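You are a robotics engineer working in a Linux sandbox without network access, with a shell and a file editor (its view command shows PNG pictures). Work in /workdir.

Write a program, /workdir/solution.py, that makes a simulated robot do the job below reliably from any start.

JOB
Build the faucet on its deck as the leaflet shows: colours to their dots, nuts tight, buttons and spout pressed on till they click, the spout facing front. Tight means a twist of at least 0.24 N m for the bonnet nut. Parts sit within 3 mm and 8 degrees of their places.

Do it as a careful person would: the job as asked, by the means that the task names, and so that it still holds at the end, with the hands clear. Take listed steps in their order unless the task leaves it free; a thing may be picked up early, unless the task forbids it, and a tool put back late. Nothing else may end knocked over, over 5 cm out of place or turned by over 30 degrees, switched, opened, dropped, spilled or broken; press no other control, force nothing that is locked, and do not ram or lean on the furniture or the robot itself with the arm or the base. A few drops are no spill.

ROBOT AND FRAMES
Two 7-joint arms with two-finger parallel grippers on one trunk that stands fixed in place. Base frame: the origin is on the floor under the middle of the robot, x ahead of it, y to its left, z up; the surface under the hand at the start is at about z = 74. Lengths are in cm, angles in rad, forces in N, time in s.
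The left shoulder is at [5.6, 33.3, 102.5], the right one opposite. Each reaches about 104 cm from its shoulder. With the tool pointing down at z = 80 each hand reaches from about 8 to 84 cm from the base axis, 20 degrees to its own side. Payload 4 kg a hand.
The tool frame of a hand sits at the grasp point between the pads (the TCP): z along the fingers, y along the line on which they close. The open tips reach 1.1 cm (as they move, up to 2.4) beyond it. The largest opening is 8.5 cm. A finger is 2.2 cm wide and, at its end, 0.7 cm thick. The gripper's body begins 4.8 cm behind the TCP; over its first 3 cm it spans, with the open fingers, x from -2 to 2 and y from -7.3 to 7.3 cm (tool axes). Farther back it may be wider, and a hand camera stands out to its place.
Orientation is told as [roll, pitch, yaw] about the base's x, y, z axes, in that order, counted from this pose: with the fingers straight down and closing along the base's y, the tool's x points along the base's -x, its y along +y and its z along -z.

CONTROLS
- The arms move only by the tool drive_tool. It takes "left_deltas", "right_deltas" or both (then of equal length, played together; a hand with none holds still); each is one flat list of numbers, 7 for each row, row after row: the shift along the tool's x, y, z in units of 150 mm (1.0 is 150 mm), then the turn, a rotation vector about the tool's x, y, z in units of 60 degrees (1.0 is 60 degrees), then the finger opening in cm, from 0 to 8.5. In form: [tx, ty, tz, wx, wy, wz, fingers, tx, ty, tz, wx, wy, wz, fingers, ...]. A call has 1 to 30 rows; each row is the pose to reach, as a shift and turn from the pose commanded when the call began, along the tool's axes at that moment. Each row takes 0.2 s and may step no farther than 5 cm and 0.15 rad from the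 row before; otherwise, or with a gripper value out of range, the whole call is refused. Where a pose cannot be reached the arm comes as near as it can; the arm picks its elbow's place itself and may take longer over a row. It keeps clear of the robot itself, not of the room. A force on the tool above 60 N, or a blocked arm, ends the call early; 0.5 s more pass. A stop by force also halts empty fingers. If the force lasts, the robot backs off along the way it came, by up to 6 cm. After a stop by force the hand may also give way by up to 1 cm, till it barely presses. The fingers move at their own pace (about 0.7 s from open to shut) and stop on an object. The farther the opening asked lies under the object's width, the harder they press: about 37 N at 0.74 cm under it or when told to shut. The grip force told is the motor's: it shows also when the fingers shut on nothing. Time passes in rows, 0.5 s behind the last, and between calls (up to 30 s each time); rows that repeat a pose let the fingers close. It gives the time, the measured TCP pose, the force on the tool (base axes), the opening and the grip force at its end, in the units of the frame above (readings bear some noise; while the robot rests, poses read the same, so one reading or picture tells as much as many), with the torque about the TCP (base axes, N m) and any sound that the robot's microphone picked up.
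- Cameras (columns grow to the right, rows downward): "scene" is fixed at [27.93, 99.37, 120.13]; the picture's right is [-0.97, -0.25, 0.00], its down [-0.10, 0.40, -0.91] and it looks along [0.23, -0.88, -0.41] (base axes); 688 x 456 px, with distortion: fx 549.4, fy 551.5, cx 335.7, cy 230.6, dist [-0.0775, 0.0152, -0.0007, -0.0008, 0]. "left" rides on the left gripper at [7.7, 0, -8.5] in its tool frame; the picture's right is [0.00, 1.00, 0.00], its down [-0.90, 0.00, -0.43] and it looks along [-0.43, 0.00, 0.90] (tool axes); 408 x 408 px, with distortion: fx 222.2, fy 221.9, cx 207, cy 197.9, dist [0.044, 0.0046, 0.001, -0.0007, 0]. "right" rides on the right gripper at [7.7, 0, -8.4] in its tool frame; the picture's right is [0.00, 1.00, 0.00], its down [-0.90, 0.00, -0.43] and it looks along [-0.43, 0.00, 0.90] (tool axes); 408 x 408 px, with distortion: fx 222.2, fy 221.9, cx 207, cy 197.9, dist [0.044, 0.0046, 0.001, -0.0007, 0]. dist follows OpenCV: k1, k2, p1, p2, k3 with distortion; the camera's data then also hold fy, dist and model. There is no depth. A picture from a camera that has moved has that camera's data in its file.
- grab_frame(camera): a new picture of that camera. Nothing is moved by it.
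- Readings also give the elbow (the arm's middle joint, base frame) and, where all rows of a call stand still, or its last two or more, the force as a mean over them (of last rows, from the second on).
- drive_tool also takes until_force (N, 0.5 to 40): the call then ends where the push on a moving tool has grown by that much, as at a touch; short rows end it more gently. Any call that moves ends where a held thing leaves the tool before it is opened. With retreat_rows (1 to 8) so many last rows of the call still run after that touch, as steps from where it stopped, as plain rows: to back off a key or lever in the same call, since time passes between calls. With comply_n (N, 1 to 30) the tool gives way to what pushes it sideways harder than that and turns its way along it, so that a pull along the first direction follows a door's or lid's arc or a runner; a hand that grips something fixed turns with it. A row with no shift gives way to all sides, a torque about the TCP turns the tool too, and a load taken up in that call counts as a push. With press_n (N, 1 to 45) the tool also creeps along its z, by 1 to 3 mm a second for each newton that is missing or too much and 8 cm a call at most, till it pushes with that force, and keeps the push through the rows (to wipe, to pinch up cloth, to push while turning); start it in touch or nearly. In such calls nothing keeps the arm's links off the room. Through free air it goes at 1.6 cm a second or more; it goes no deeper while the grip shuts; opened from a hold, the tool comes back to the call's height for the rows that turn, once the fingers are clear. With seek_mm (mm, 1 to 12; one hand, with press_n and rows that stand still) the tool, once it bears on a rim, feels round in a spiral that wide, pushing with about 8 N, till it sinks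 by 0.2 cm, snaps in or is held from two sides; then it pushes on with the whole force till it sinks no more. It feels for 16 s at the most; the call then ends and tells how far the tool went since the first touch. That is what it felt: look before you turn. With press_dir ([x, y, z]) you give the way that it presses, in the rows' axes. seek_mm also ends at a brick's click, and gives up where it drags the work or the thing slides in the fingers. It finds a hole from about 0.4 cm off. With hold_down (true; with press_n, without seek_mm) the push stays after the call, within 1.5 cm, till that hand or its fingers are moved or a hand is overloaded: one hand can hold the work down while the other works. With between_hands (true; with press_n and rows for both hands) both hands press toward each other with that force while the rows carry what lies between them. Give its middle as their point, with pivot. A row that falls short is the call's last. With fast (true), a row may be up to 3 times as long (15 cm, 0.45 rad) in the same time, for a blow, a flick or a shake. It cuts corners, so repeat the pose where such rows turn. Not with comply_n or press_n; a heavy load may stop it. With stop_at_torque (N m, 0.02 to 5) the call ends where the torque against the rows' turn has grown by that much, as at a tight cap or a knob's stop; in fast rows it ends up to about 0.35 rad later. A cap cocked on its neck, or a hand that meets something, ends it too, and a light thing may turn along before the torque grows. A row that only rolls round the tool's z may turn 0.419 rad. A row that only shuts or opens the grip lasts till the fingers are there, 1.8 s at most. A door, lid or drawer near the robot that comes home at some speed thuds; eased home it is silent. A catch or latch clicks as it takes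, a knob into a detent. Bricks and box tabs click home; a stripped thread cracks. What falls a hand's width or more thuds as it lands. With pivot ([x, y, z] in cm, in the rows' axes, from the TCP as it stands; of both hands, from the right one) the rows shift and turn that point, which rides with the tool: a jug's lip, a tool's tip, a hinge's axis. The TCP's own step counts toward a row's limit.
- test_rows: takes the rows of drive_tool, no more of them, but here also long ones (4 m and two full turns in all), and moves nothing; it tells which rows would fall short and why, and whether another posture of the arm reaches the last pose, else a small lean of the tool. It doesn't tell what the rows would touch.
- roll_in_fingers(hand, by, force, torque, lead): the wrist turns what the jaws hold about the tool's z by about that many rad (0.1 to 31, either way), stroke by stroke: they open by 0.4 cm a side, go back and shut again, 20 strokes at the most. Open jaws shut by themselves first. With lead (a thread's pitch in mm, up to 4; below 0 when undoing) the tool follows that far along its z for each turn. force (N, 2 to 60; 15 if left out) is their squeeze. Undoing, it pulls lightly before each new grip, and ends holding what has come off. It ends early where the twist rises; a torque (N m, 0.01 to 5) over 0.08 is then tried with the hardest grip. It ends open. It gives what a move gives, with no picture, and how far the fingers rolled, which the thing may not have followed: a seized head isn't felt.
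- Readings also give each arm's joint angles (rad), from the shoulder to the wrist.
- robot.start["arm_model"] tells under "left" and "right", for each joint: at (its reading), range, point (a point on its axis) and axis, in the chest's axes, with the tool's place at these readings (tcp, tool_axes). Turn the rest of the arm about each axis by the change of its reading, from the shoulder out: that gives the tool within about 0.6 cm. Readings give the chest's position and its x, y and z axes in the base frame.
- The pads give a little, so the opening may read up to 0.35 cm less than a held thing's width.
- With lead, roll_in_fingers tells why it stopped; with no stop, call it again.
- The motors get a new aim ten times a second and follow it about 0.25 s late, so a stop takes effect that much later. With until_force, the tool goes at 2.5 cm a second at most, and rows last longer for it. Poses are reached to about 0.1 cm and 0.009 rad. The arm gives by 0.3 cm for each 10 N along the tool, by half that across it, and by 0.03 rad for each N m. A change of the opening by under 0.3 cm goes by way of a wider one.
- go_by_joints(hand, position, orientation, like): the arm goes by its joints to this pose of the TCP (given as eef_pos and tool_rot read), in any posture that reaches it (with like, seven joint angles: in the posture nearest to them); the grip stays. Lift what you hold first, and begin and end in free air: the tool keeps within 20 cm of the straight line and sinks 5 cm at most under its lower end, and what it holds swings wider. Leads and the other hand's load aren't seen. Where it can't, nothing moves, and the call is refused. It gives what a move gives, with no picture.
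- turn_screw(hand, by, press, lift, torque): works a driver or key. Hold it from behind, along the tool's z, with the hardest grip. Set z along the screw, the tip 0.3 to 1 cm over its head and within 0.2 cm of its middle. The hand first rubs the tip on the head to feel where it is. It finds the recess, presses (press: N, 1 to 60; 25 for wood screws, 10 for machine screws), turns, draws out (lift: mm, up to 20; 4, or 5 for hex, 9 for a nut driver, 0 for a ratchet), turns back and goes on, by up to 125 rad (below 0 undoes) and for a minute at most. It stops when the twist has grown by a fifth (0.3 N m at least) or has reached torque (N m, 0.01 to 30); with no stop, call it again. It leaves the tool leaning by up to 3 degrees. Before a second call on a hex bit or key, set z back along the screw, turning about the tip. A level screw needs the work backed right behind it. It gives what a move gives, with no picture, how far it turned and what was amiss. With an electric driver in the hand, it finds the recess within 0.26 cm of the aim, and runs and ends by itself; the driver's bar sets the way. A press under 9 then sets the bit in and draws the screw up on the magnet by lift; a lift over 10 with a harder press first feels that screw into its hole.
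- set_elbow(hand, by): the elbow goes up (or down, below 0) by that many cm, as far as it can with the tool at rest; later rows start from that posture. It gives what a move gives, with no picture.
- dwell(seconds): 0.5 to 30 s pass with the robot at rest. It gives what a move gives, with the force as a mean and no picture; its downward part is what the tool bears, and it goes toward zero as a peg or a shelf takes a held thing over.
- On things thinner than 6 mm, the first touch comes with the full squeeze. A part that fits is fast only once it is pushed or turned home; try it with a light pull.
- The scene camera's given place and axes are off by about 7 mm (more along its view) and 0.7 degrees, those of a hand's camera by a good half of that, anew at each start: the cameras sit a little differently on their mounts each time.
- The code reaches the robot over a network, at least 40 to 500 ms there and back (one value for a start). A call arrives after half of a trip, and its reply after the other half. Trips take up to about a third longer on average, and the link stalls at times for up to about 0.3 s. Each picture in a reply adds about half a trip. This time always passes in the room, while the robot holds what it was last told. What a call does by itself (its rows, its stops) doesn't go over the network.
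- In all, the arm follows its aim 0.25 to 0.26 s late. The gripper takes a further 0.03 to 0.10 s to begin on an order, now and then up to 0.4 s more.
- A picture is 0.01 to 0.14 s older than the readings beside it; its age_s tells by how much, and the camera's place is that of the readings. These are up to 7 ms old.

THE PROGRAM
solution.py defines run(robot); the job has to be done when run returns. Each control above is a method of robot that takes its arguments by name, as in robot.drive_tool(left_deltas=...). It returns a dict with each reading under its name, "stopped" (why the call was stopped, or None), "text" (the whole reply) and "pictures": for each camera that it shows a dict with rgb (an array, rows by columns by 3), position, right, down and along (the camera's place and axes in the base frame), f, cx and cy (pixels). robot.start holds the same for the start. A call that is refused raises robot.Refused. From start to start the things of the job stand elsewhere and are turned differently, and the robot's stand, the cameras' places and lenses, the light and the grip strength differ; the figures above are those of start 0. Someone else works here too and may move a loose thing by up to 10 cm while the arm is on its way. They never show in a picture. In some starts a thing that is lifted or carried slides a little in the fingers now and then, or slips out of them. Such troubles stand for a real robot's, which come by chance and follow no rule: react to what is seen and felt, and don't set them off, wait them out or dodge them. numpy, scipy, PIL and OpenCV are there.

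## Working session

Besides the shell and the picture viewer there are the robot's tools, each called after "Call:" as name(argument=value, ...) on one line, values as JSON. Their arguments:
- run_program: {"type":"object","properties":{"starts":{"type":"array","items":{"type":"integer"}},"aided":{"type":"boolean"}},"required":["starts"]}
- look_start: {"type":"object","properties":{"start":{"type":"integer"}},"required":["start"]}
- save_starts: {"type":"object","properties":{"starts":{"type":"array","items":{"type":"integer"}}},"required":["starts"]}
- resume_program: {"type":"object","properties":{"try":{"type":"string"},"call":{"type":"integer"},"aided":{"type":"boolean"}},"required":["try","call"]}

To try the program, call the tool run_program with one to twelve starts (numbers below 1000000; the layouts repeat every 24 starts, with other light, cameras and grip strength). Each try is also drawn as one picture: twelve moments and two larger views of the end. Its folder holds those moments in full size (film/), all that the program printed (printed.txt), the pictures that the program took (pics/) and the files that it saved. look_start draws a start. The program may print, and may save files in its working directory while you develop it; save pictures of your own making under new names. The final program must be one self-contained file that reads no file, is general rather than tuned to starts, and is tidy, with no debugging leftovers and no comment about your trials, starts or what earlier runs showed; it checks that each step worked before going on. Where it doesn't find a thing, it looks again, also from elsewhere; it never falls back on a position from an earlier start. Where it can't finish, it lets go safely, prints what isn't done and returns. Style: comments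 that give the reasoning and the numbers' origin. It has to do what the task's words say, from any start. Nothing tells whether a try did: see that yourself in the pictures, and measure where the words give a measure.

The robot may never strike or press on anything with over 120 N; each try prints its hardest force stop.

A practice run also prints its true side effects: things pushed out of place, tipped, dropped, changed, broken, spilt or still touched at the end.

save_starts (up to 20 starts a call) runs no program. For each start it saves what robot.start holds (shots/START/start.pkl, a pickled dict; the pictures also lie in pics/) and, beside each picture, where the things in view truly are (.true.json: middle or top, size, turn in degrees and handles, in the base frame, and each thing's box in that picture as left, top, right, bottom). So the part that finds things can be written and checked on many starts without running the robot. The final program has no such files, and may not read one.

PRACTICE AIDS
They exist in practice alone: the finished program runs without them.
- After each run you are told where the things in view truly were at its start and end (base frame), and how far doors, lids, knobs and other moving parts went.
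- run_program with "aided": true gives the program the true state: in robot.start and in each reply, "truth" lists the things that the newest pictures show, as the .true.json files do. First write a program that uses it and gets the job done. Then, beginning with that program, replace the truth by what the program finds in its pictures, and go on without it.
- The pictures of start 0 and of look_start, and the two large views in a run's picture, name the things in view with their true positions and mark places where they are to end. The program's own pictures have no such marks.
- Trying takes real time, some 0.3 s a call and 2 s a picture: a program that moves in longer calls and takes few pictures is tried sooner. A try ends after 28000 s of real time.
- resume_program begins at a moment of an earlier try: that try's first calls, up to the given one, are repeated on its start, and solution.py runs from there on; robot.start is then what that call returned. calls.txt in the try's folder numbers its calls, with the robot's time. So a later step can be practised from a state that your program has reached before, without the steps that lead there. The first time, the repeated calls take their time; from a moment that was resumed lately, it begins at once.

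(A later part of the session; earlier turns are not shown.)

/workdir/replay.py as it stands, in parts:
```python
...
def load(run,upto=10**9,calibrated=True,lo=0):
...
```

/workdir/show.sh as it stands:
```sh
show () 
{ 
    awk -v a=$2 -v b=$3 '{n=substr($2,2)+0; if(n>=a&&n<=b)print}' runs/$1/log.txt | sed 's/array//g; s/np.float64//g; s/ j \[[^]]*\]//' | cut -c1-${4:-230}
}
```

```bash
cd /workdir && python3 summ.py 020_start16 | cut -c1-220 | head -70; grep -n "twist" runs/020_start*/log.txt | cut -c1-200
```

```text
== runs/020_start16 seeks 0
925.3 #407 sight spout 2.5 0 None
938.2 #416   . drive r 26  [67.47, -52.93, 89.34] [0.004, 0.006, -3.133] F [0.8, 0.4, 1.1] T [-0.02, -0.04, -0.01] w 0.32 0.1 stopped in row 1 (right hand): the held thing left the tool
938.2 #416 PRINT spout at the middle post: the part left the fingers
955.8 #426 sight spout 2.5 0 None
955.8 #426 edges spout 0.14 [0.31 0.57 0.  ]
955.8 #426 sight spout 12 0 None
955.8 #426 PRINT spout at the middle post: the spout is not where it was
974.1 #436 sight spout 2.5 0 None
974.1 #436 edges spout 0.27 [0.38 0.3  0.  ]
975.7 #438 edges spout 0.24 [0.66 0.18 0.  ]
977.5 #440 sight spout 2.5 0 None
977.5 #440 edges spout 0.29 [0.42 0.33 0.  ]
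979.1 #442 edges spout 0.25 [0.66 0.23 0.  ]
980.9 #444 sight spout 2.5 0 None
980.9 #444 edges spout 0.28 [0.59 0.49 0.  ]
980.9 #444 sight spout 12 0 None
980.9 #444 PRINT spout at the middle post: the spout is not where it was
1005.6 #458 sight spout 2.5 0 None
1005.6 #458 edges spout 0.15 [ 0.37 -0.32  0.  ]
1005.6 #458 sight spout 12 0 None
1005.6 #458 PRINT spout at the middle post: the spout is not where it was
1016.5 #464 sight spout 2.5 0 None
1016.5 #464 edges spout 0.11 [0.53 0.04 0.  ]
1016.5 #464 sight spout 12 0 None
1016.5 #464 PRINT spout at the middle post: the spout is not where it was
1042.2 #478 sight spout 2.5 0 None
1042.2 #478 edges spout 0.12 [ 0.35 -0.65  0.  ]
1042.2 #478 sight spout 12 0 None
1042.2 #478 PRINT spout at the middle post: the spout is not where it was
1053.1 #484 sight spout 2.5 0 None
1053.1 #484 edges spout 0.11 [0.4  0.02 0.  ]
1053.1 #484 sight spout 12 0 None
1053.1 #484 PRINT spout at the middle post: the spout is not where it was
1078.3 #498 sight spout 2.5 0 None
1078.3 #498 edges spout 0.1 [ 0.53 -0.58  0.  ]
1078.3 #498 sight spout 12 0 None
1078.3 #498 PRINT spout at the middle post: the spout is not where it was
1089.3 #504 sight spout 2.5 0 None
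1089.3 #504 edges spout 0.11 [ 0.49 -0.32  0.  ]
1089.3 #504 sight spout 12 0 None
1089.3 #504 PRINT spout at the middle post: the spout is not where it was
1115.0 #518 sight spout 2.5 0 None
1115.0 #518 edges spout 0.11 [0.27 0.07 0.  ]
1115.0 #518 sight spout 12 0 None
1115.0 #518 PRINT spout at the middle post: the spout is not where it was
1115.0 #518 !giveup Traceback (most recent call last):
  File "/workdir/faucet.py", line 1906, in build
    self.place(left[0])
    ~~~~~~~~~~^^^^^^^^^
  File "/workdir/faucet.py", line 1834, in place
    raise GiveUp(f"{ATTEMPTS} attempts at the {step} failed")
faucet.GiveUp: 10 attempts at the spout at the middle post failed

1115.0 #518 PRINT Stopped: 10 attempts at the spout at the middle post failed.  Not done: spout at the middle post, sprayer collar at the sprayer hole, side sprayer at the sprayer hole.
1141.1 #525 END cpu 48.352809883999996
runs/020_start13/log.txt:189: 462.3 #181   . roll_ l 0 {'by': 25, 'lead': 2.0, 'torque': 0.192} [57.09, 9.89, 82.29] [0.0, 0.009, 0.44] F [-0.9, -0.1, 0.1] T [0.01, 0.02, -0.02] w 5.19 0.1 j [ 0.1  0.
runs/020_start13/log.txt:202: 480.8 #192 twist [0.   0.26 0.36 0.44 0.56]
runs/020_start13/log.txt:450:1070.6 #410   . roll_ r 0 {'by': 25, 'lead': 2.0, 'torque': 0.192} [57.29, -10.56, 82.4] [0.004, -0.009, 1.297] F [0.2, 0.0, -0.4] T [-0.04, -0.02, -0.02] w 5.39 0.0 j [ 0
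runs/020_start13/log.txt:458:1083.3 #416 twist [0.   0.47]
runs/020_start13/log.txt:463:1104.6 #421   . roll_ r 0 {'by': 25, 'lead': 2.0, 'torque': 0.192} [57.31, -10.53, 82.78] [-0.002, -0.004, -2.752] F [-1.3, -0.5, -0.4] T [0.0, 0.02, -0.01] w 5.21 0.0 j [
runs/020_start13/log.txt:471:1113.8 #427 twist [0.   0.63]
runs/020_start13/log.txt:479:1139.2 #435   . roll_ r 0 {'by': 25, 'lead': 2.0, 'torque': 0.192} [57.3, -10.51, 82.78] [0.0, 0.0, -2.801] F [-0.5, -0.7, 0.0] T [0.04, 0.03, -0.02] w 5.34 0.0 j [ 0.4  0
runs/020_start13/log.txt:485:1145.8 #439 twist [0.   0.65]
runs/020_start13/log.txt:491:1168.6 #445   . roll_ r 0 {'by': 25, 'lead': 2.0, 'torque': 0.192} [57.27, -10.54, 82.78] [0.0, -0.002, -2.829] F [0.2, -0.3, -0.1] T [-0.02, -0.03, -0.03] w 5.31 0.1 j [ 
runs/020_start13/log.txt:501:1180.5 #453 twist [0.   0.67]
runs/020_start15/log.txt:190: 421.4 #181   . roll_ l 0 {'by': 25, 'lead': 2.0, 'torque': 0.192} [58.69, 4.32, 82.35] [-0.007, 0.0, 0.366] F [-0.6, -1.1, 0.3] T [-0.04, -0.01, 0.05] w 5.39 0.1 j [ 0.2 
runs/020_start15/log.txt:208: 445.3 #197 twist [0.   0.25 0.34 0.38 0.28 0.23 0.16 0.   0.25 0.47]
runs/020_start15/log.txt:326: 726.2 #303   . roll_ r 0 {'by': 25, 'lead': 2.0, 'torque': 0.192} [58.03, -16.14, 82.44] [-0.012, 0.01, 3.025] F [-0.5, -0.1, 0.2] T [0.0, 0.03, 0.01] w 5.4 0.0 j [ 0.3  
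runs/020_start15/log.txt:335: 736.0 #310 twist [0.   0.2  0.31 0.38 0.5 ]
runs/020_start16/log.txt:175: 406.2 #169   . roll_ l 0 {'by': 25, 'lead': 2.0, 'torque': 0.192} [56.64, 6.78, 82.34] [0.002, 0.005, 0.358] F [-0.3, -0.9, -1.1] T [0.03, -0.01, 0.03] w 5.19 0.0 j [ 0.2
runs/020_start16/log.txt:184: 418.8 #176 twist [0.   0.11 0.32 0.43 0.58]
runs/020_start16/log.txt:311: 716.1 #292   . roll_ r 0 {'by': 25, 'lead': 2.0, 'torque': 0.192} [56.58, -13.68, 82.43] [-0.008, -0.007, 1.264] F [-0.2, 0.1, 0.7] T [0.01, 0.03, 0.02] w 5.33 0.1 j [ 0.
runs/020_start16/log.txt:318: 726.7 #297 twist [0.   0.34 0.64]
runs/020_start17/log.txt:171: 404.7 #165   . roll_ l 0 {'by': 25, 'lead': 2.0, 'torque': 0.192} [55.26, 10.87, 82.39] [0.0, -0.002, 0.504] F [-0.8, -1.0, -0.5] T [0.02, 0.02, 0.02] w 5.23 0.0 j [ 0.1 
runs/020_start17/log.txt:178: 415.3 #170 twist [0.   0.16 0.46]
runs/020_start17/log.txt:184: 437.8 #176   . roll_ l 0 {'by': 25, 'lead': 2.0, 'torque': 0.192} [55.27, 10.97, 82.8] [-0.002, 0.005, 2.522] F [0.2, -0.4, 0.2] T [0.0, 0.01, 0.01] w 5.3 0.0 j [ 0.4  0.
runs/020_start17/log.txt:194: 448.6 #184 twist [0.   0.14 0.41 0.61]
runs/020_start17/log.txt:307: 715.0 #286   . roll_ r 0 {'by': 25, 'lead': 2.0, 'torque': 0.192} [55.62, -9.47, 82.32] [0.007, -0.007, 1.245] F [0.4, 0.2, -0.5] T [0.01, -0.02, -0.04] w 5.19 0.1 j [ 0.
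runs/020_start17/log.txt:320: 733.0 #297 twist [0.   0.11 0.2  0.37 0.47]
runs/020_start18/log.txt:165: 469.9 #160   . roll_ l 0 {'by': 25, 'lead': 2.0, 'torque': 0.192} [63.75, 9.42, 82.39] [-0.005, -0.002, 2.554] F [-0.4, -0.4, 0.4] T [0.02, 0.03, -0.01] w 5.19 0.0 j [ 0.
runs/020_start18/log.txt:176: 484.6 #169 twist [0.   0.03 0.27 0.38 0.5 ]
runs/020_start18/log.txt:294: 805.6 #276   . roll_ r 0 {'by': 25, 'lead': 2.0, 'torque': 0.192} [62.61, -10.93, 82.43] [-0.009, 0.004, -3.093] F [-0.6, 0.1, -0.2] T [0.0, 0.01, -0.01] w 5.32 0.0 j [ 0
runs/020_start18/log.txt:310: 827.5 #290 twist [0.   0.18 0.13 0.02 0.14 0.35 0.45 0.52]
runs/020_start21/log.txt:200: 590.7 #214   . roll_ l 0 {'by': 25, 'lead': 2.0, 'torque': 0.192} [62.1, 12.93, 82.29] [-0.005, 0.003, 2.4] F [-0.7, -0.8, -0.1] T [0.02, 0.02, 0.0] w 5.44 0.1 j [ 0.3  0
runs/020_start21/log.txt:223: 620.8 #235 twist [ 0.    0.1   0.17  0.05  0.06 -0.02  0.19  0.38  0.39  0.29  0.28  0.26  0.21  0.15  0.14  0.11 -0.01]
runs/020_start25/log.txt:181: 430.9 #173   . roll_ l 0 {'by': 25, 'lead': 2.0, 'torque': 0.192} [60.28, 17.78, 82.32] [-0.005, -0.01, 0.585] F [-0.9, -0.2, -0.9] T [0.02, 0.0, -0.01] w 5.16 0.0 j [-0.
runs/020_start25/log.txt:189: 442.5 #179 twist [0.   0.17 0.33 0.52]
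runs/020_start25/log.txt:323: 757.7 #302   . roll_ r 0 {'by': 25, 'lead': 2.0, 'torque': 0.192} [60.44, -2.67, 82.41] [0.007, 0.012, -2.749] F [0.7, -0.4, -0.1] T [0.02, 0.01, 0.0] w 5.18 0.0 j [ 0.5 
runs/020_start25/log.txt:330: 765.0 #307 twist [0.   0.38 0.54]
runs/020_start33/log.txt:180: 462.7 #176   . roll_ l 0 {'by': 25, 'lead': 2.0, 'torque': 0.192} [57.17, 7.99, 82.35] [0.005, -0.003, 2.328] F [-0.9, -0.6, 0.1] T [0.0, -0.01, 0.01] w 5.34 0.1 j [ 0.4 
runs/020_start33/log.txt:201: 489.3 #195 twist [ 0.    0.17  0.1   0.05 -0.03  0.19  0.34  0.39  0.32  0.26  0.2   0.23  0.08  0.08 -0.03 -0.02  0.06]
runs/020_start33/log.txt:327: 811.1 #310   . roll_ r 0 {'by': 25, 'lead': 2.0, 'torque': 0.192} [56.23, -12.41, 82.39] [0.0, -0.007, 3.028] F [-0.4, -0.4, 0.5] T [0.04, -0.02, -0.04] w 5.42 0.0 j [ 0.
runs/020_start33/log.txt:350: 841.0 #331 twist [ 0.    0.24  0.22  0.23  0.16  0.1   0.05 -0.05  0.18  0.37  0.33  0.23  0.33  0.22  0.22  0.13  0.1 ]
```

```bash
cd /workdir && . ./show.sh; show 020_start16 395 445 250; ls runs/020_start16 | head -20
```

```text
 905.7 #395   . drive r 3  [56.62, -3.34, 86.37] [0.002, 0.009, -2.348] F [-0.2, 0.3, -0.9] T [-0.02, -0.02, -0.01] w 5.16 41.6  
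 906.9 #396   . drive r 3  [56.57, -3.46, 86.48] [0.002, 0.009, -2.348] F [0.3, 0.3, 0.4] T [0.01, -0.03, -0.03] w 5.16 41.7  
 908.1 #397   . drive r 3  [56.57, -3.44, 86.31] [0.002, 0.007, -2.348] F [0.8, 0.0, -0.3] T [0.0, 0.01, 0.01] w 5.16 41.9  
 909.3 #398   . drive r 3  [56.63, -3.35, 86.39] [0.002, 0.009, -2.348] F [-0.2, 0.7, -0.5] T [-0.01, -0.01, 0.0] w 5.16 41.6  
 909.3 #399 held above spout flange across 0.02 q 0.52 true [(([ 0.02, -0.06,  0.01]), 0, 173.0)]
 914.8 #400   . drive r 30 {'until_force': 4} [56.64, -3.48, 80.1] [0.002, 0.007, -2.348] F [-0.6, -0.7, 0.5] T [0.01, 0.03, -0.01] w 5.16 42.0 stopped in row 24 (right hand): the force on the tool changed by as much as was asked 
 914.8 #400 insert spout flange 0.02 [ 0.04 -0.09] 
 915.8 #401   . drive r 2  [56.64, -3.48, 80.1] [0.002, 0.007, -2.348] F [-1.1, -0.3, 0.1] T [0.0, 0.0, 0.01] w 5.16 42.1  
 917.4 #402   . drive r 4  [56.63, -3.43, 80.1] [0.005, 0.0, -2.347] F [-0.4, 0.2, -0.3] T [-0.01, 0.03, 0.0] w 6.81 0.0  
 919.0 #403   . drive r 5  [56.6, -3.24, 86.12] [0.005, 0.003, -2.348] F [0.6, 0.1, -0.8] T [-0.04, 0.02, 0.0] w 6.81 0.0  
 919.0 #404 after spout flange dz 0.09 q 0.46 [ 0.06 -0.12] q 0.57 true [(([ 0.01, -0.1 , -0.  ]), 0, 173.0)]
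 919.0 #405 plan spout [ 67.4  -52.96  75.1 ] right 0.84 Pose(pos=([ 67.4 , -52.96,  85.42]), bearing=(0.007041750500463351), tilt=0.0) Pose(pos=([56.59, -3.4 , 90.52]), bearing=(0.002146734907924497), tilt=0.0)
 925.3 #406   . drive r 26  [67.3, -52.84, 93.75] [0.004, 0.006, -3.133] F [0.0, 0.1, 0.6] T [0.0, 0.01, -0.03] w 5.83 0.1  
 925.3 #407 sight spout 2.5 0 None
 925.3 #407 edges spout 0.36 [ 0.24 -0.01  0.  ]
 926.9 #408   . drive r 4  [67.33, -52.91, 92.09] [0.004, 0.006, -3.133] F [-0.5, -0.4, -0.4] T [-0.01, -0.02, 0.04] w 4.05 0.0  
 926.9 #409 edges spout 0.37 [0.24 0.   0.  ]
 930.9 #410   . drive r 16 {'until_force': 4} [67.28, -52.96, 85.62] [0.004, 0.006, -3.133] F [1.0, -0.3, -0.1] T [0.01, 0.0, 0.03] w 4.05 0.0  
 932.0 #411   . drive r 3  [67.36, -53.02, 85.46] [0.004, 0.006, -3.133] F [-0.4, 0.2, 0.1] T [0.0, 0.0, 0.0] w 4.05 0.1  
 933.2 #412   . drive r 3  [67.4, -52.92, 85.45] [0.004, 0.006, -3.133] F [0.0, 0.2, -0.7] T [-0.02, -0.01, -0.01] w 4.05 0.0  
 935.0 #413   . drive r 4  [67.4, -52.92, 85.44] [0.004, 0.006, -3.133] F [0.1, -0.1, 0.1] T [0.03, -0.02, 0.01] w 1.83 41.9  
 935.0 #413 grip spout 1.83 41.9 [-0.    0.04  0.02] 0.01 0.0
 935.0 #414 held gripped spout across -0.22 q 0.32 true []
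 937.4 #415   . drive r 8  [67.5, -52.94, 89.39] [0.004, 0.006, -3.133] F [0.4, -0.4, -0.3] T [0.01, 0.01, -0.05] w 0.32 0.0  
 938.2 #416   . drive r 26  [67.47, -52.93, 89.34] [0.004, 0.006, -3.133] F [0.8, 0.4, 1.1] T [-0.02, -0.04, -0.01] w 0.32 0.1 stopped in row 1 (right hand): the held thing left the tool 
 938.2 #416 PRINT spout at the middle post: the part left the fingers
 941.0 #417   . drive r 11  [59.24, -61.98, 100.1] [0.003, 0.44, -3.138] F [0.0, 0.2, -0.1] T [0.01, 0.01, -0.03] w 0.01 33.9  
 944.1 #419   . drive r 12  [59.1, -44.0, 100.06] [0.007, 0.447, -3.138] F [-0.1, 0.1, -0.1] T [-0.02, 0.01, 0.02] w 0.01 33.6  
 944.1 #420 spout [ 67.4  -52.96  75.1 ] 0.10775337990874889 (([ 69.19, -54.62,  75.1 ]), (-2.657840517584527), ([0.02, 0.01, 1.  ]))
 948.4 #421   . drive r 13  [65.85, -62.0, 100.01] [0.007, 0.447, -3.138] F [-0.1, -0.5, 0.2] T [0.05, -0.02, -0.01] w 0.01 33.9  
 951.5 #423   . drive r 12  [66.02, -43.93, 100.0] [0.007, 0.447, -3.138] F [1.1, 0.7, -0.1] T [0.01, 0.02, 0.0] w 0.01 34.2  
 951.5 #424 spout [ 74.4  -52.96  75.1 ] 0.13680121967273212 (([ 72.14, -54.29,  75.1 ]), (-2.9718345730207845), ([-0.01, -0.01,  1.  ]))
 951.5 #424 plan spout [ 72.14 -54.29  75.1 ] right 1.5 Pose(pos=([ 71.71, -54.36,  85.62]), bearing=(0.1697580805690086), tilt=0.24) Pose(pos=([56.15, -3.41, 90.72]), bearing=(0.002146734907924497), tilt=0.24)
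 955.8 #425   . drive r 10  [69.68, -54.6, 93.27] [0.005, 0.239, -2.972] F [0.4, 0.4, 0.0] T [0.0, -0.02, 0.01] w 5.81 0.1  
 955.8 #426 sight spout 2.5 0 None
 955.8 #426 edges spout 0.14 [0.31 0.57 0.  ]
 955.8 #426 sight spout 12 0 None
 955.8 #426 PRINT spout at the middle post: the spout is not where it was
 959.2 #427   . drive r 10  [63.95, -63.27, 100.16] [0.009, 0.441, -3.138] F [-0.4, -0.5, 0.0] T [0.0, 0.01, -0.04] w 0.01 32.2  
 962.4 #429   . drive r 12  [63.71, -45.34, 100.07] [0.001, 0.447, 3.14] F [0.2, -0.8, -0.5] T [-0.04, 0.01, 0.04] w 0.01 32.2  
 962.4 #430 spout [ 72.14 -54.29  75.1 ] 0.11958866515396548 (([ 70.88, -54.94,  75.1 ]), (-2.9041417471190516), ([0.02, 0.01, 1.  ]))
 966.7 #431   . drive r 13  [70.85, -63.35, 100.04] [0.002, 0.445, 3.14] F [0.8, 0.1, -0.6] T [-0.03, 0.01, -0.03] w 0.01 31.3  
 969.9 #433   . drive r 12  [70.8, -45.31, 99.93] [0.002, 0.447, 3.14] F [-0.2, -0.4, 0.5] T [0.0, 0.04, -0.02] w 0.01 32.0  
 969.9 #434 spout [ 79.14 -54.29  75.1 ] 0.13153091042689014 (([ 73.87, -54.68,  75.1 ]), (-2.528701251016754), ([0.04, 0.02, 1.  ]))
 969.9 #434 plan spout [ 73.87 -54.68  75.1 ] right 1.82 Pose(pos=([ 73.5 , -54.94,  85.62]), bearing=(0.6128914025730392), tilt=0.24) Pose(pos=([56.15, -3.41, 90.72]), bearing=(0.002146734907924497), tilt=0.24)
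 974.1 #435   . drive r 10  [71.92, -56.03, 93.55] [0.0, 0.239, -2.531] F [-0.1, 0.3, -0.2] T [0.02, -0.01, -0.01] w 5.8 0.1  
 974.1 #436 sight spout 2.5 0 None
 974.1 #436 edges spout 0.27 [0.38 0.3  0.  ]
 975.7 #437   . drive r 4  [73.57, -55.01, 92.19] [0.0, 0.239, -2.531] F [0.6, 0.2, -0.2] T [0.0, -0.03, 0.01] w 4.03 0.1  
 975.7 #438 edges spout 0.24 [0.66 0.18 0.  ]
 975.7 #438 plan spout [ 73.87 -54.68  75.1 ] right 1.82 Pose(pos=([ 73.5 , -54.94,  85.62]), bearing=(0.6128914025730392), tilt=0.24) Pose(pos=([56.15, -3.41, 90.72]), bearing=(0.002146734907924497), tilt=0.24)
 977.5 #439   . drive r 5  [72.0, -56.0, 93.53] [0.003, 0.239, -2.524] F [0.2, -0.3, 0.8] T [-0.01, 0.03, 0.04] w 5.81 0.1  
 977.5 #440 sight spout 2.5 0 None
 977.5 #440 edges spout 0.29 [0.42 0.33 0.  ]
 979.1 #441   . drive r 4  [73.55, -54.99, 92.12] [0.003, 0.239, -2.524] F [-0.4, -0.5, 1.0] T [0.0, 0.01, 0.05] w 4.0 0.1  
 979.1 #442 edges spout 0.25 [0.66 0.23 0.  ]
 979.1 #442 plan spout [ 73.87 -54.68  75.1 ] right 1.82 Pose(pos=([ 73.5 , -54.94,  85.62]), bearing=(0.6128914025730392), tilt=0.24) Pose(pos=([56.15, -3.41, 90.72]), bearing=(0.002146734907924497), tilt=0.24)
 980.9 #443   . drive r 5  [71.92, -56.03, 93.55] [0.003, 0.239, -2.526] F [-0.1, -0.9, -1.4] T [0.0, 0.04, 0.02] w 5.8 0.1  
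 980.9 #444 sight spout 2.5 0 None
 980.9 #444 edges spout 0.28 [0.59 0.49 0.  ]
 980.9 #444 sight spout 12 0 None
 980.9 #444 PRINT spout at the middle post: the spout is not where it was
 984.1 #445   . drive r 9  [65.52, -63.67, 100.23] [0.003, 0.45, -3.14] F [0.1, -0.1, 0.2] T [0.01, 0.02, 0.01] w 0.0 30.3  
calls.txt
film
film.png
log.txt
p0004.pkl
p0006.pkl
p0008.pkl
p0010.pkl
p0012.pkl
p0014.pkl
p0016.pkl
p0018.pkl
p0020.pkl
p0023.pkl
p0025.pkl
p0027.pkl
p0029.pkl
p0031.pkl
p0033.pkl
p0035.pkl
```

```bash
cd /workdir && cat > m1.py <<'E'
from replay import *
run,ns=sys.argv[1],[int(x) for x in sys.argv[2].split(',')]
V=[v for v in load('runs/'+run,max(ns),lo=min(ns)) if v.n in ns]
ims=[v.rgb[:,:,::-1].copy() for v in V]
for im,v in zip(ims,V): cv2.putText(im,str(v.n),(5,20),0,0.6,(0,255,255),2)
while len(ims)%4: ims.append(0*ims[0])
cv2.imwrite('v/m.png',np.vstack([np.hstack(ims[k:k+4]) for k in range(0,len(ims),4)]))
E
python3 m1.py 020_start16 407,409,414,418,420,422,424,426,428,430,432,434
```

```text
(no output)
```

View /workdir/v/m.png

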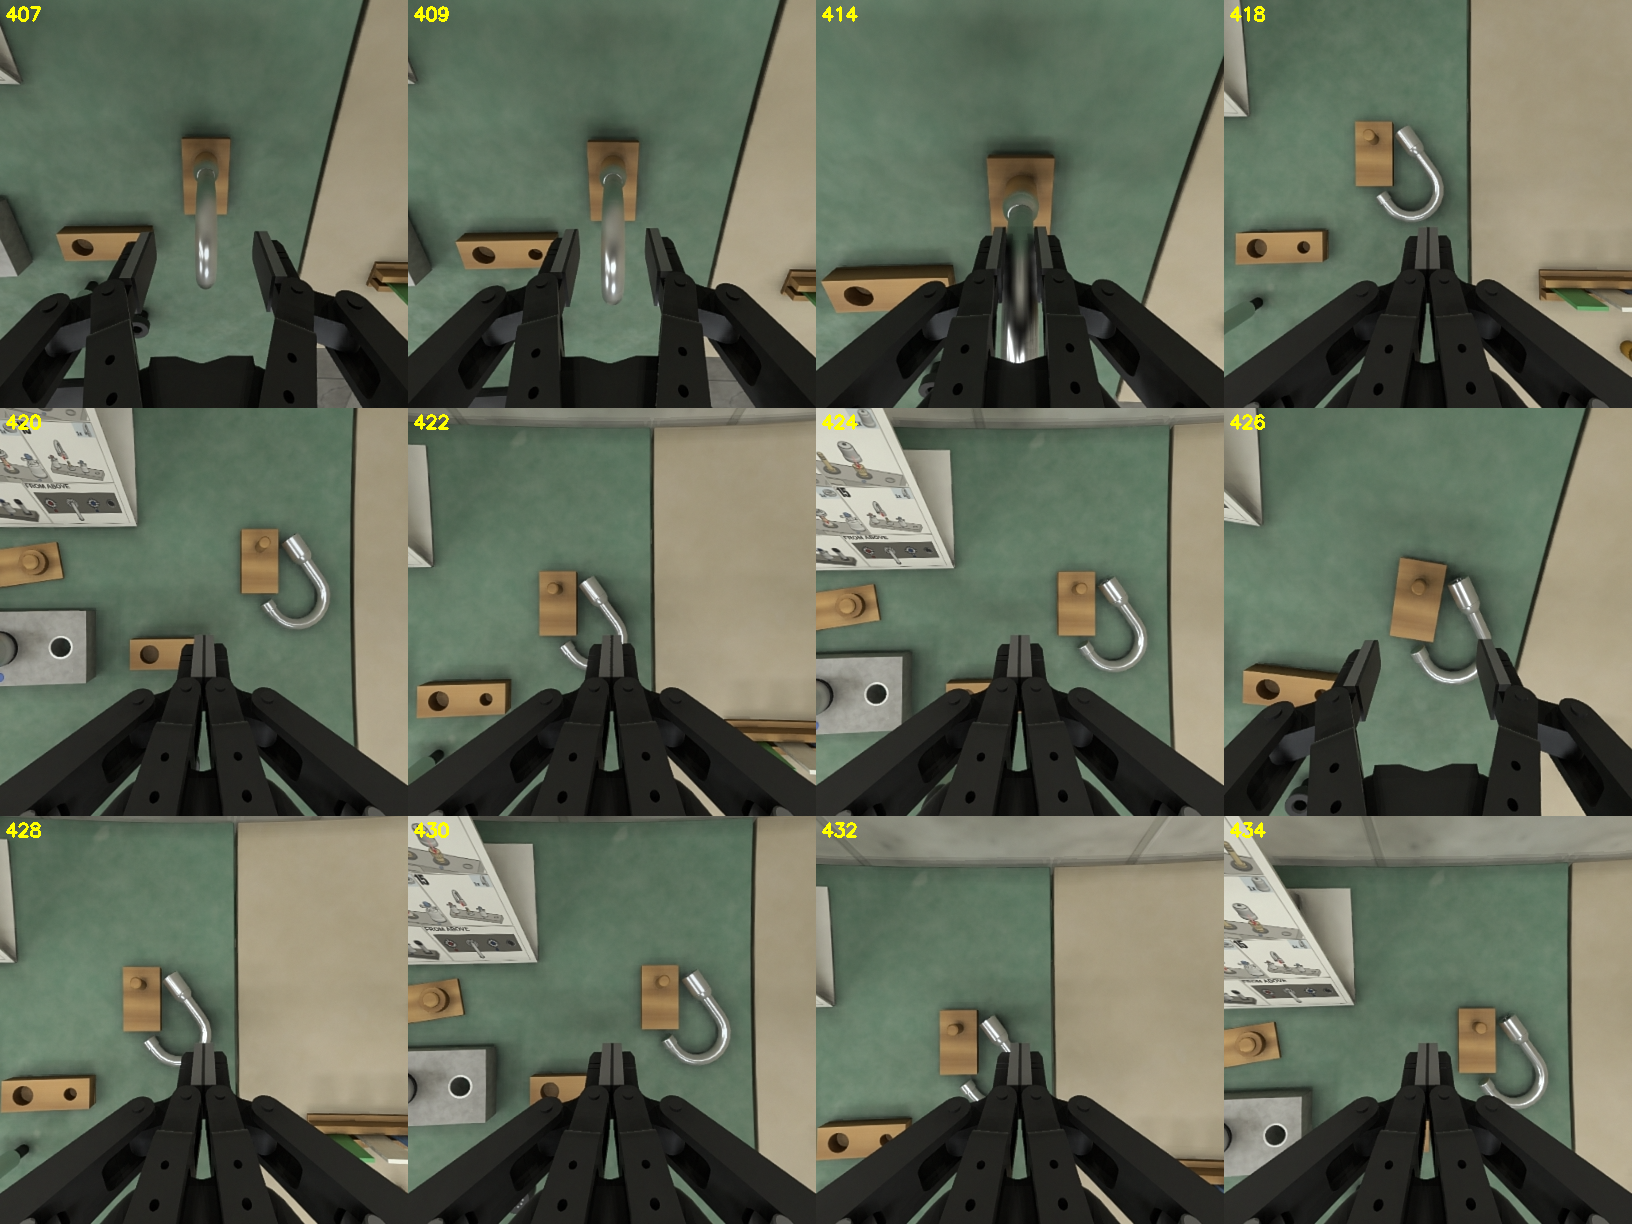

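```bash
cd /workdir && . ./show.sh; show 020_start21 240 350 260 | grep -v "  \. " ; ls runs/020_start21/p02[4-9]* runs/020_start21/p03[0-4]* | xargs -n1 basename | tr '\n' ' '
```

```text
 629.6 #240 edges valve cover 0.34 [0.   0.07 0.  ]
 636.4 #243 grip valve cover 4.53 24.7 [-0.01 -0.08 -0.06] -0.19 0.0
 636.4 #244 held gripped valve cover across -0.03 q 0.30 true [(([ 0.06, -0.01,  0.05]), 0, -151.0)]
 640.0 #245 PRINT valve cover at the left valve: the part left the fingers
 652.8 #253 likeliest valve cover 12 [((0.48), ([52.96,  8.77, 76.35]), (3.14)), ((0.45), ([53.08,  8.74, 76.29]), (3.09)), ((0.43), ([52.99,  8.77, 76.35]), (3.13)), ((0.41), ([53.16,  8.79, 76.32]), (3.06))]
 713.7 #265 likeliest valve cover 2 [((0.54), ([52.96,  8.79, 76.35]), (3.14)), ((0.51), ([52.95,  8.78, 76.28]), (3.12)), ((0.5), ([52.97,  8.8 , 76.27]), (3.14)), ((0.49), ([53.  ,  8.81, 76.28]), (3.13))]
 713.7 #265 !found valve cover [52.96  8.79 76.35] lean 179 true [(([ 0.04,  0.01, -0.05]), 180)]
 713.7 #265 plan valve cover [52.96  8.79 78.7 ] left 10.68 Pose(pos=([52.17,  8.8 , 76.76]), bearing=(-0.010001556232433984), tilt=(0.9499999999999997)) Pose(pos=([47.68, 11.84, 77.33]), bearing=(-2.6656263117797696), tilt=(-0.55))
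 727.1 #267 sight valve cover 2.5 0 None
 727.1 #267 edges valve cover 0.71 [0.05 0.01 0.  ]
 729.6 #269 edges valve cover 0.69 [-0.02  0.01  0.  ]
 741.4 #275 grip valve cover 5.03 24.8 [-0.11 -0.04 -0.03] -0.01 0.9499999999999997
 741.4 #276 held gripped valve cover across -0.01 q 0.67 true [(([ 0.03,  0.07, -0.04]), 180, 96.0)]
 779.2 #291 likeliest valve cover 12 [((0.2), ([48.25, 12.22, 76.43]), (1.7)), ((0.2), ([48.25, 12.22, 76.43]), (1.7)), ((0.2), ([48.27, 12.01, 76.6 ]), (1.57)), ((0.2), ([48.28, 12.  , 76.6 ]), (1.57))]
 891.2 #332 likeliest valve cover 160 [((0.28), ([82.74, 10.69, 81.21]), (1.43)), ((0.25), ([81.89, -2.86, 80.55]), (1.43)), ((0.25), ([ 81.39, -10.12,  80.47]), (1.68)), ((0.25), ([82.86, 14.05, 81.05]), (1.66))]
 954.5 #345 likeliest valve cover 2 [((0.16), ([82.63,  8.99, 80.97]), (1.76)), ((0.15), ([82.6 ,  8.72, 82.66]), (1.72)), ((0.15), ([82.7 ,  8.75, 80.73]), (1.67)), ((0.15), ([83.02, 12.34, 81.47]), (1.45))]
 954.5 #345 !found valve cover [82.63  8.99 80.97] lean 101 true [(([-6.03, 12.81, -4.67]), 0)]
 954.5 #345 PRINT valve cover at the left valve: there is no way to grip the valve cover
p0240.pkl p0244.pkl p0247.pkl p0249.pkl p0251.pkl p0253.pkl p0256.pkl p0259.pkl p0262.pkl p0265.pkl p0267.pkl p0269.pkl p0276.pkl p0285.pkl p0287.pkl p0289.pkl p0291.pkl p0293.pkl p0295.pkl p0297.pkl p0299.pkl p0301.pkl p0303.pkl p0305.pkl p0307.pkl p0309.pkl p0312.pkl p0314.pkl p0316.pkl p0318.pkl p0320.pkl p0322.pkl p0324.pkl p0326.pkl p0328.pkl p0330.pkl p0332.pkl p0336.pkl p0339.pkl p0342.pkl p0345.pkl p0347.pkl p0349.pkl 
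```

```bash
cd /workdir && python3 m1.py 020_start21 247,253,256,262,267,269,276,285,287,289,291,295
```

```text
(no output)
```

View /workdir/v/m.png

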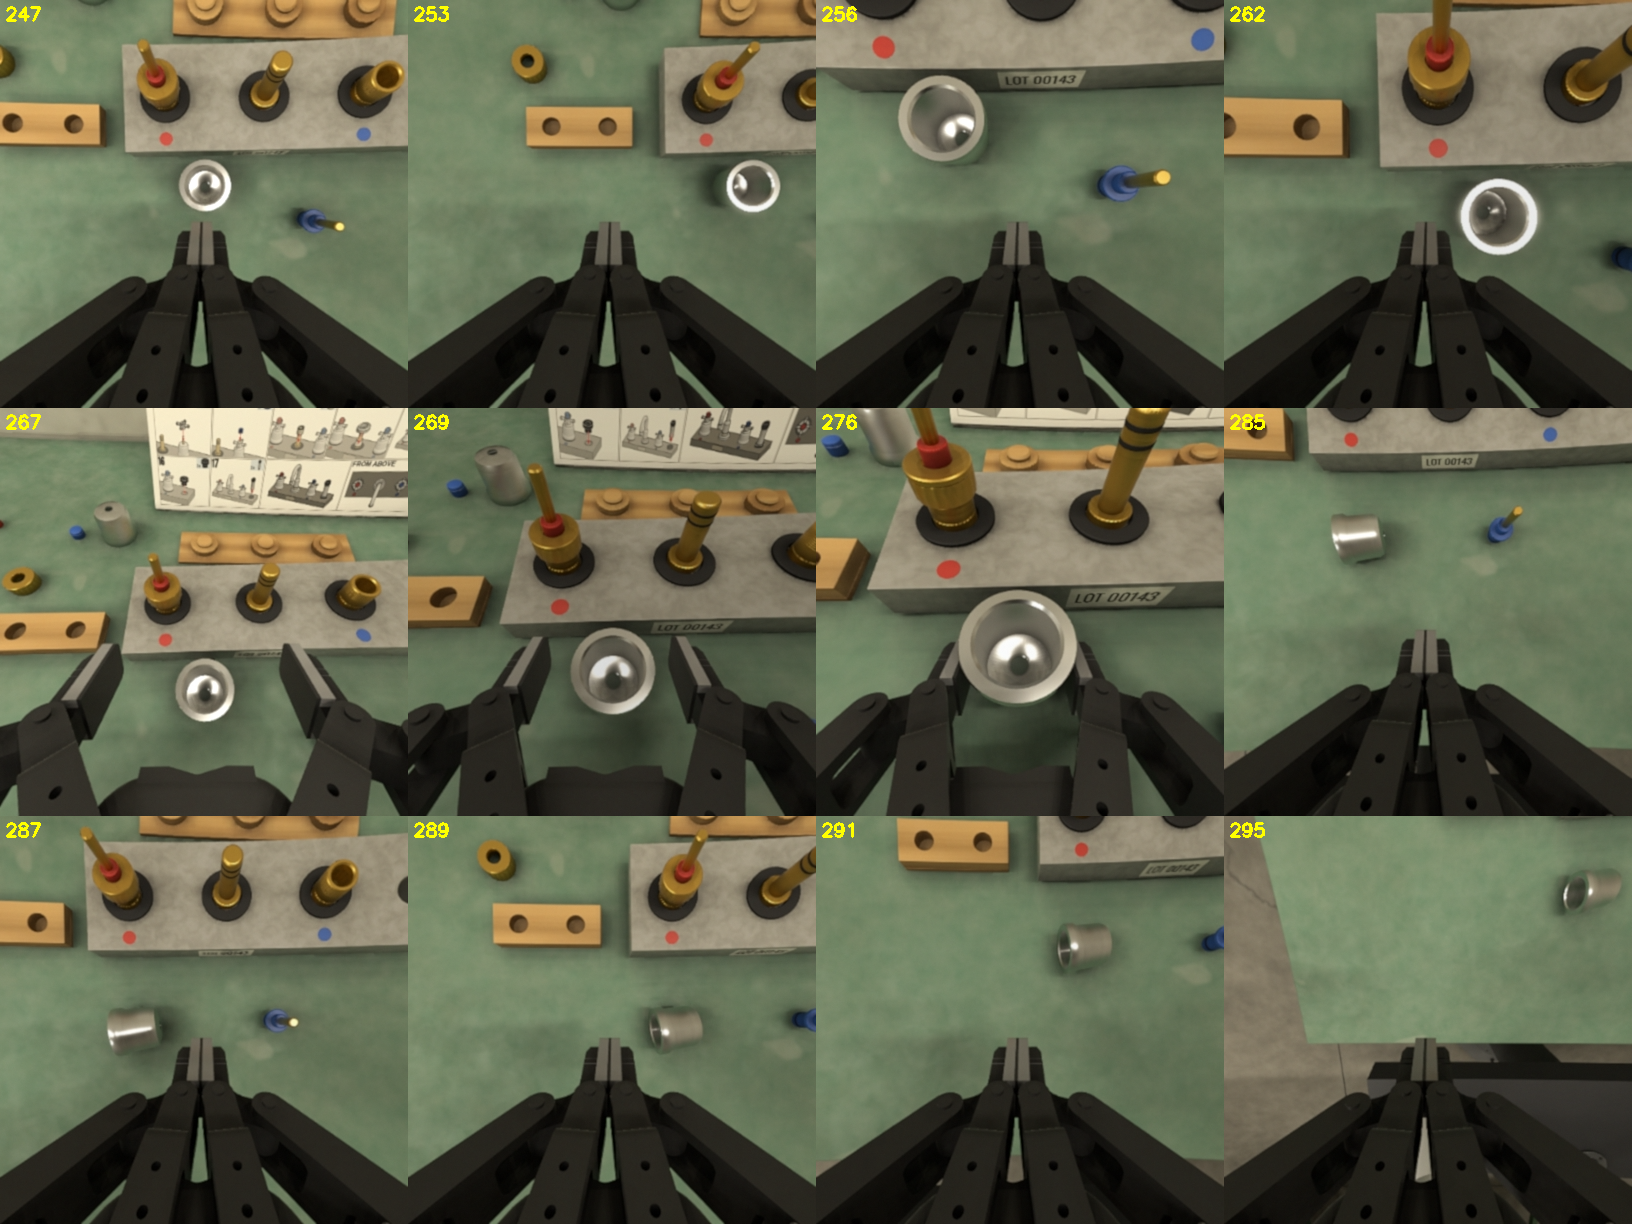

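```bash
cd /workdir && cat t_stray.py; cat wrapper_drop.py; ls runs/019_start13 | head; du -sh runs; df -h . | tail -1
```

```text
from replay import *
KS={k.name:k for k in [k for k,c,n in KIT]+[SPOUT]}
def th_(t): return Thing(KS[t[0]],*t[1:])
def case(f):
    D=pickle.load(open(f,'rb')); run=f.rsplit('/',1)[0]; V=[]
    for n in range(D['range'][0],D['range'][1]+1):
        try: d=pickle.load(open(f'{run}/p{n:04d}.pkl','rb'))
        except FileNotFoundError: continue
        c=Camera.__new__(Camera); c.mount_pos,c.mount_axes=d['mount']; c.error=d['error']; c.mat=d['mat']
        v=mkview(d,c); v.truth=d['truth']; V.append(v)
    b=Job.__new__(Job); b.deck=Deck(*D['deck']); b.leaflet,b.mat,b.fixtures,b.pedestals=D['leaflet'],D['mat'],D['fixtures'],D['pedestals']
    b.loose=[th_(t) for t in D['loose']]; b.mounted=[th_(t) for t in D['mounted']]; lost=th_(D['lost'])
    T=[t for v in V for t in v.truth if lost.name.replace('red ','').replace('blue ','') in t['name'] and (lost.colour or '') in t['name'] and not(lost.kind is SPOUT and 'flange' in t['name'])]
    T=[t for t in T if all(apart(t['centre'],o.pos)>0.7 or o.kind is not lost.kind for o in b.loose+b.mounted)]
    T=sorted(T,key=lambda t:apart(t['centre'],lost.pos))
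    return b,V,lost,(T[0] if T else None)
FILES=sorted(glob.glob('runs/019*/drop*.pkl'))
if __name__=='__main__':
    ims=[]
    for i,f in enumerate(FILES):
        b,V,lost,T=case(f)
        if T is None: print(i,f,lost.name,'no truth'); continue
        if T['tilt']<3 and T['foot_top_z'][0]<74.2: continue
        c=np.array(T['centre']); v=facing(V,c,1)
        if not v: print(i,'unseen'); continue
        im=crop(cv2.resize(v[0].rgb[:,:,::-1].copy(),None,fx=2,fy=2,interpolation=cv2.INTER_CUBIC),v[0],c,85).copy()
        cv2.putText(im,f"{i} {lost.kind.name.split()[-1]} {T['tilt']}",(2,12),0,0.45,(0,255,255)); ims.append(im)
    ims+=[0*ims[0]]*(-len(ims)%9)
    cv2.imwrite('v/a.png',np.vstack([np.hstack(ims[k:k+9]) for k in range(0,len(ims),9)]))
import sys,os
sys.path.insert(0,'/workdir')
import cv2; cv2.setNumThreads(1)
import dev, faucet as F, numpy as np, pickle
from faucet import *
from dev import log
def drops(robot):
    j=F.Job(robot); j.explore(); steps=leaflet_steps(j.deck.sides); rng=np.random.default_rng(int(abs(j.deck.pos[1])*100))
    def state(): return dict(deck=(j.deck.pos,j.deck.yaw,j.deck.sides),leaflet=j.leaflet,mat=j.mat,fixtures=j.fixtures,pedestals=j.pedestals,loose=[(t.kind.name,t.colour,t.pos,t.axes) for t in j.loose],mounted=[(t.kind.name,t.colour,t.pos,t.axes) for t in j.mounted])
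    for k,step in enumerate(steps):
        try:
            if k==0: j.mount(step); continue
            parts=[t for t in j.loose if (t.kind,t.colour)==(step.kind,step.colour) and j.plan_step(t,step)]
            if not parts: continue
            th=parts[0]; carry=j.approach(th,lambda p:j.plan_step(p,step)); j.pick(th,carry); arm=carry.arm
            goal=j.goal(step); above=j.holding_pose(arm,np.r_[goal.pos[:2],j.rim(step)+0.7],carry.put.bearing)
            body=gripper_points(arm.read('width'))
            way=j.room().route(arm.aim,above,np.vstack([body,arm.held.surface()]),0)
            poses=[arm.aim]
            for g in [way[0]]+way: poses+=poses[-1].toward(g,3.5)
            poses=poses[1:]; n=int(rng.integers(min(4,len(poses)-1),len(poses)))
            poses=(poses+2*poses[-1:])[:n+2][:30]
            rows=[]; o,A=arm.aim.pos,arm.aim.axes
            for i,p in enumerate(poses):
                rows+=[*((p.pos-o)@A/15),*(Rotation.from_matrix(A.T@p.axes).as_rotvec()/(PI/3)),arm.opening if i<len(poses)-2 else step.kind.width+1.5]
            arm.call('drive_tool',**{arm.hand+'_deltas':[float(x) for x in rows]}); arm.aim=arm.pose(); arm.opening=step.kind.width+1.5
            lost=arm.load(); arm.held=None; first=dev.State.n
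            arm.move(arm.aim.shifted(8*UP),step=2.0)
            for dx,dy in ((-7,-7),(2,-7),(2,7),(-7,7)):
                j.picture(arm,np.r_[lost.pos[:2]+(dx,dy),TABLE+27],0.0,LOOKING_DOWN)
            T=[t for t in dev.State.truth if step.kind.name in t['name'] and (step.colour or '') in t['name']]
            T=sorted(T,key=lambda t:apart(t['centre'],lost.pos))[:1]
            log('!drop',lost.name,lost.pos,[(np.array(t['centre'])[:2]-lost.pos[:2],t['tilt'],t['foot_top_z']) for t in T],arm.heard); arm.heard=''
            pickle.dump(dict(state(),lost=(lost.kind.name,lost.colour,lost.pos,lost.axes),range=(first,dev.State.n),true=T),open('drop%02d.pkl'%k,'wb'))
            for t in T: j.fixtures=j.fixtures+[(circle(np.array(t['centre']),max(t['size'])/2),t['foot_top_z'][1])]
        except Trouble as e:
            log('!trouble',e)
            for a in j.arms:
                if a.held: j.set_down(a,j.free_spots(a.load(),a.load().pos)[0],a.aim.bearing)
def run(robot): dev.run(robot,drops)
calls.txt
drop01.pkl
drop02.pkl
drop03.pkl
drop04.pkl
drop05.pkl
drop06.pkl
drop07.pkl
drop08.pkl
drop10.pkl
3.5G	runs
/dev/vda        252G  5.0G   77G   7% /
```

```bash
cd /workdir && python3 t_stray.py; cat t_stray3.py
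```

```text
2 unseen
9 runs/019_start13/drop12.pkl blue index button no truth
12 runs/019_start13/drop15.pkl spout no truth
25 runs/019_start15/drop12.pkl blue index button no truth
26 runs/019_start15/drop15.pkl spout no truth
39 runs/019_start16/drop12.pkl blue index button no truth
40 runs/019_start16/drop15.pkl spout no truth
50 runs/019_start17/drop12.pkl blue index button no truth
51 runs/019_start17/drop15.pkl spout no truth
61 runs/019_start18/drop12.pkl blue index button no truth
64 runs/019_start18/drop15.pkl spout no truth
69 runs/019_start21/drop04.pkl bonnet nut no truth
72 runs/019_start21/drop12.pkl blue index button no truth
75 runs/019_start21/drop15.pkl spout no truth
from t_stray import *
ims=[]
for i in map(int,sys.argv[1:]):
    b,V,lost,T=case(FILES[i]); c=np.array(T['centre']); best=[]
    for ax in attitudes(lost.kind,[np.radians(T['tilt'])]):
        th=replace(lost,pos=c-ax@lost.kind.middle,axes=ax)
        p,a,q=fit(facing(V,c,4),th.kind.shape,th.pos,th.axes,[spin(UP,0.15)],c); best.append((q,replace(th,pos=p,axes=a)))
    q,th=max(best,key=lambda o:o[0]); print(i,q,colour_share(facing(V,c,4),th,np.zeros((1,3))),measure_fallen(facing(V,c,4),th,False)[0])
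    sc=8 if lost.kind is BUTTON else 3
    ims.append(np.vstack([crop(draw(v,th,sc=sc),v,c,110,sc) for v in (facing(V,c,3)*3)[:3]]))
cv2.imwrite('v/a.png',np.hstack(ims))
```

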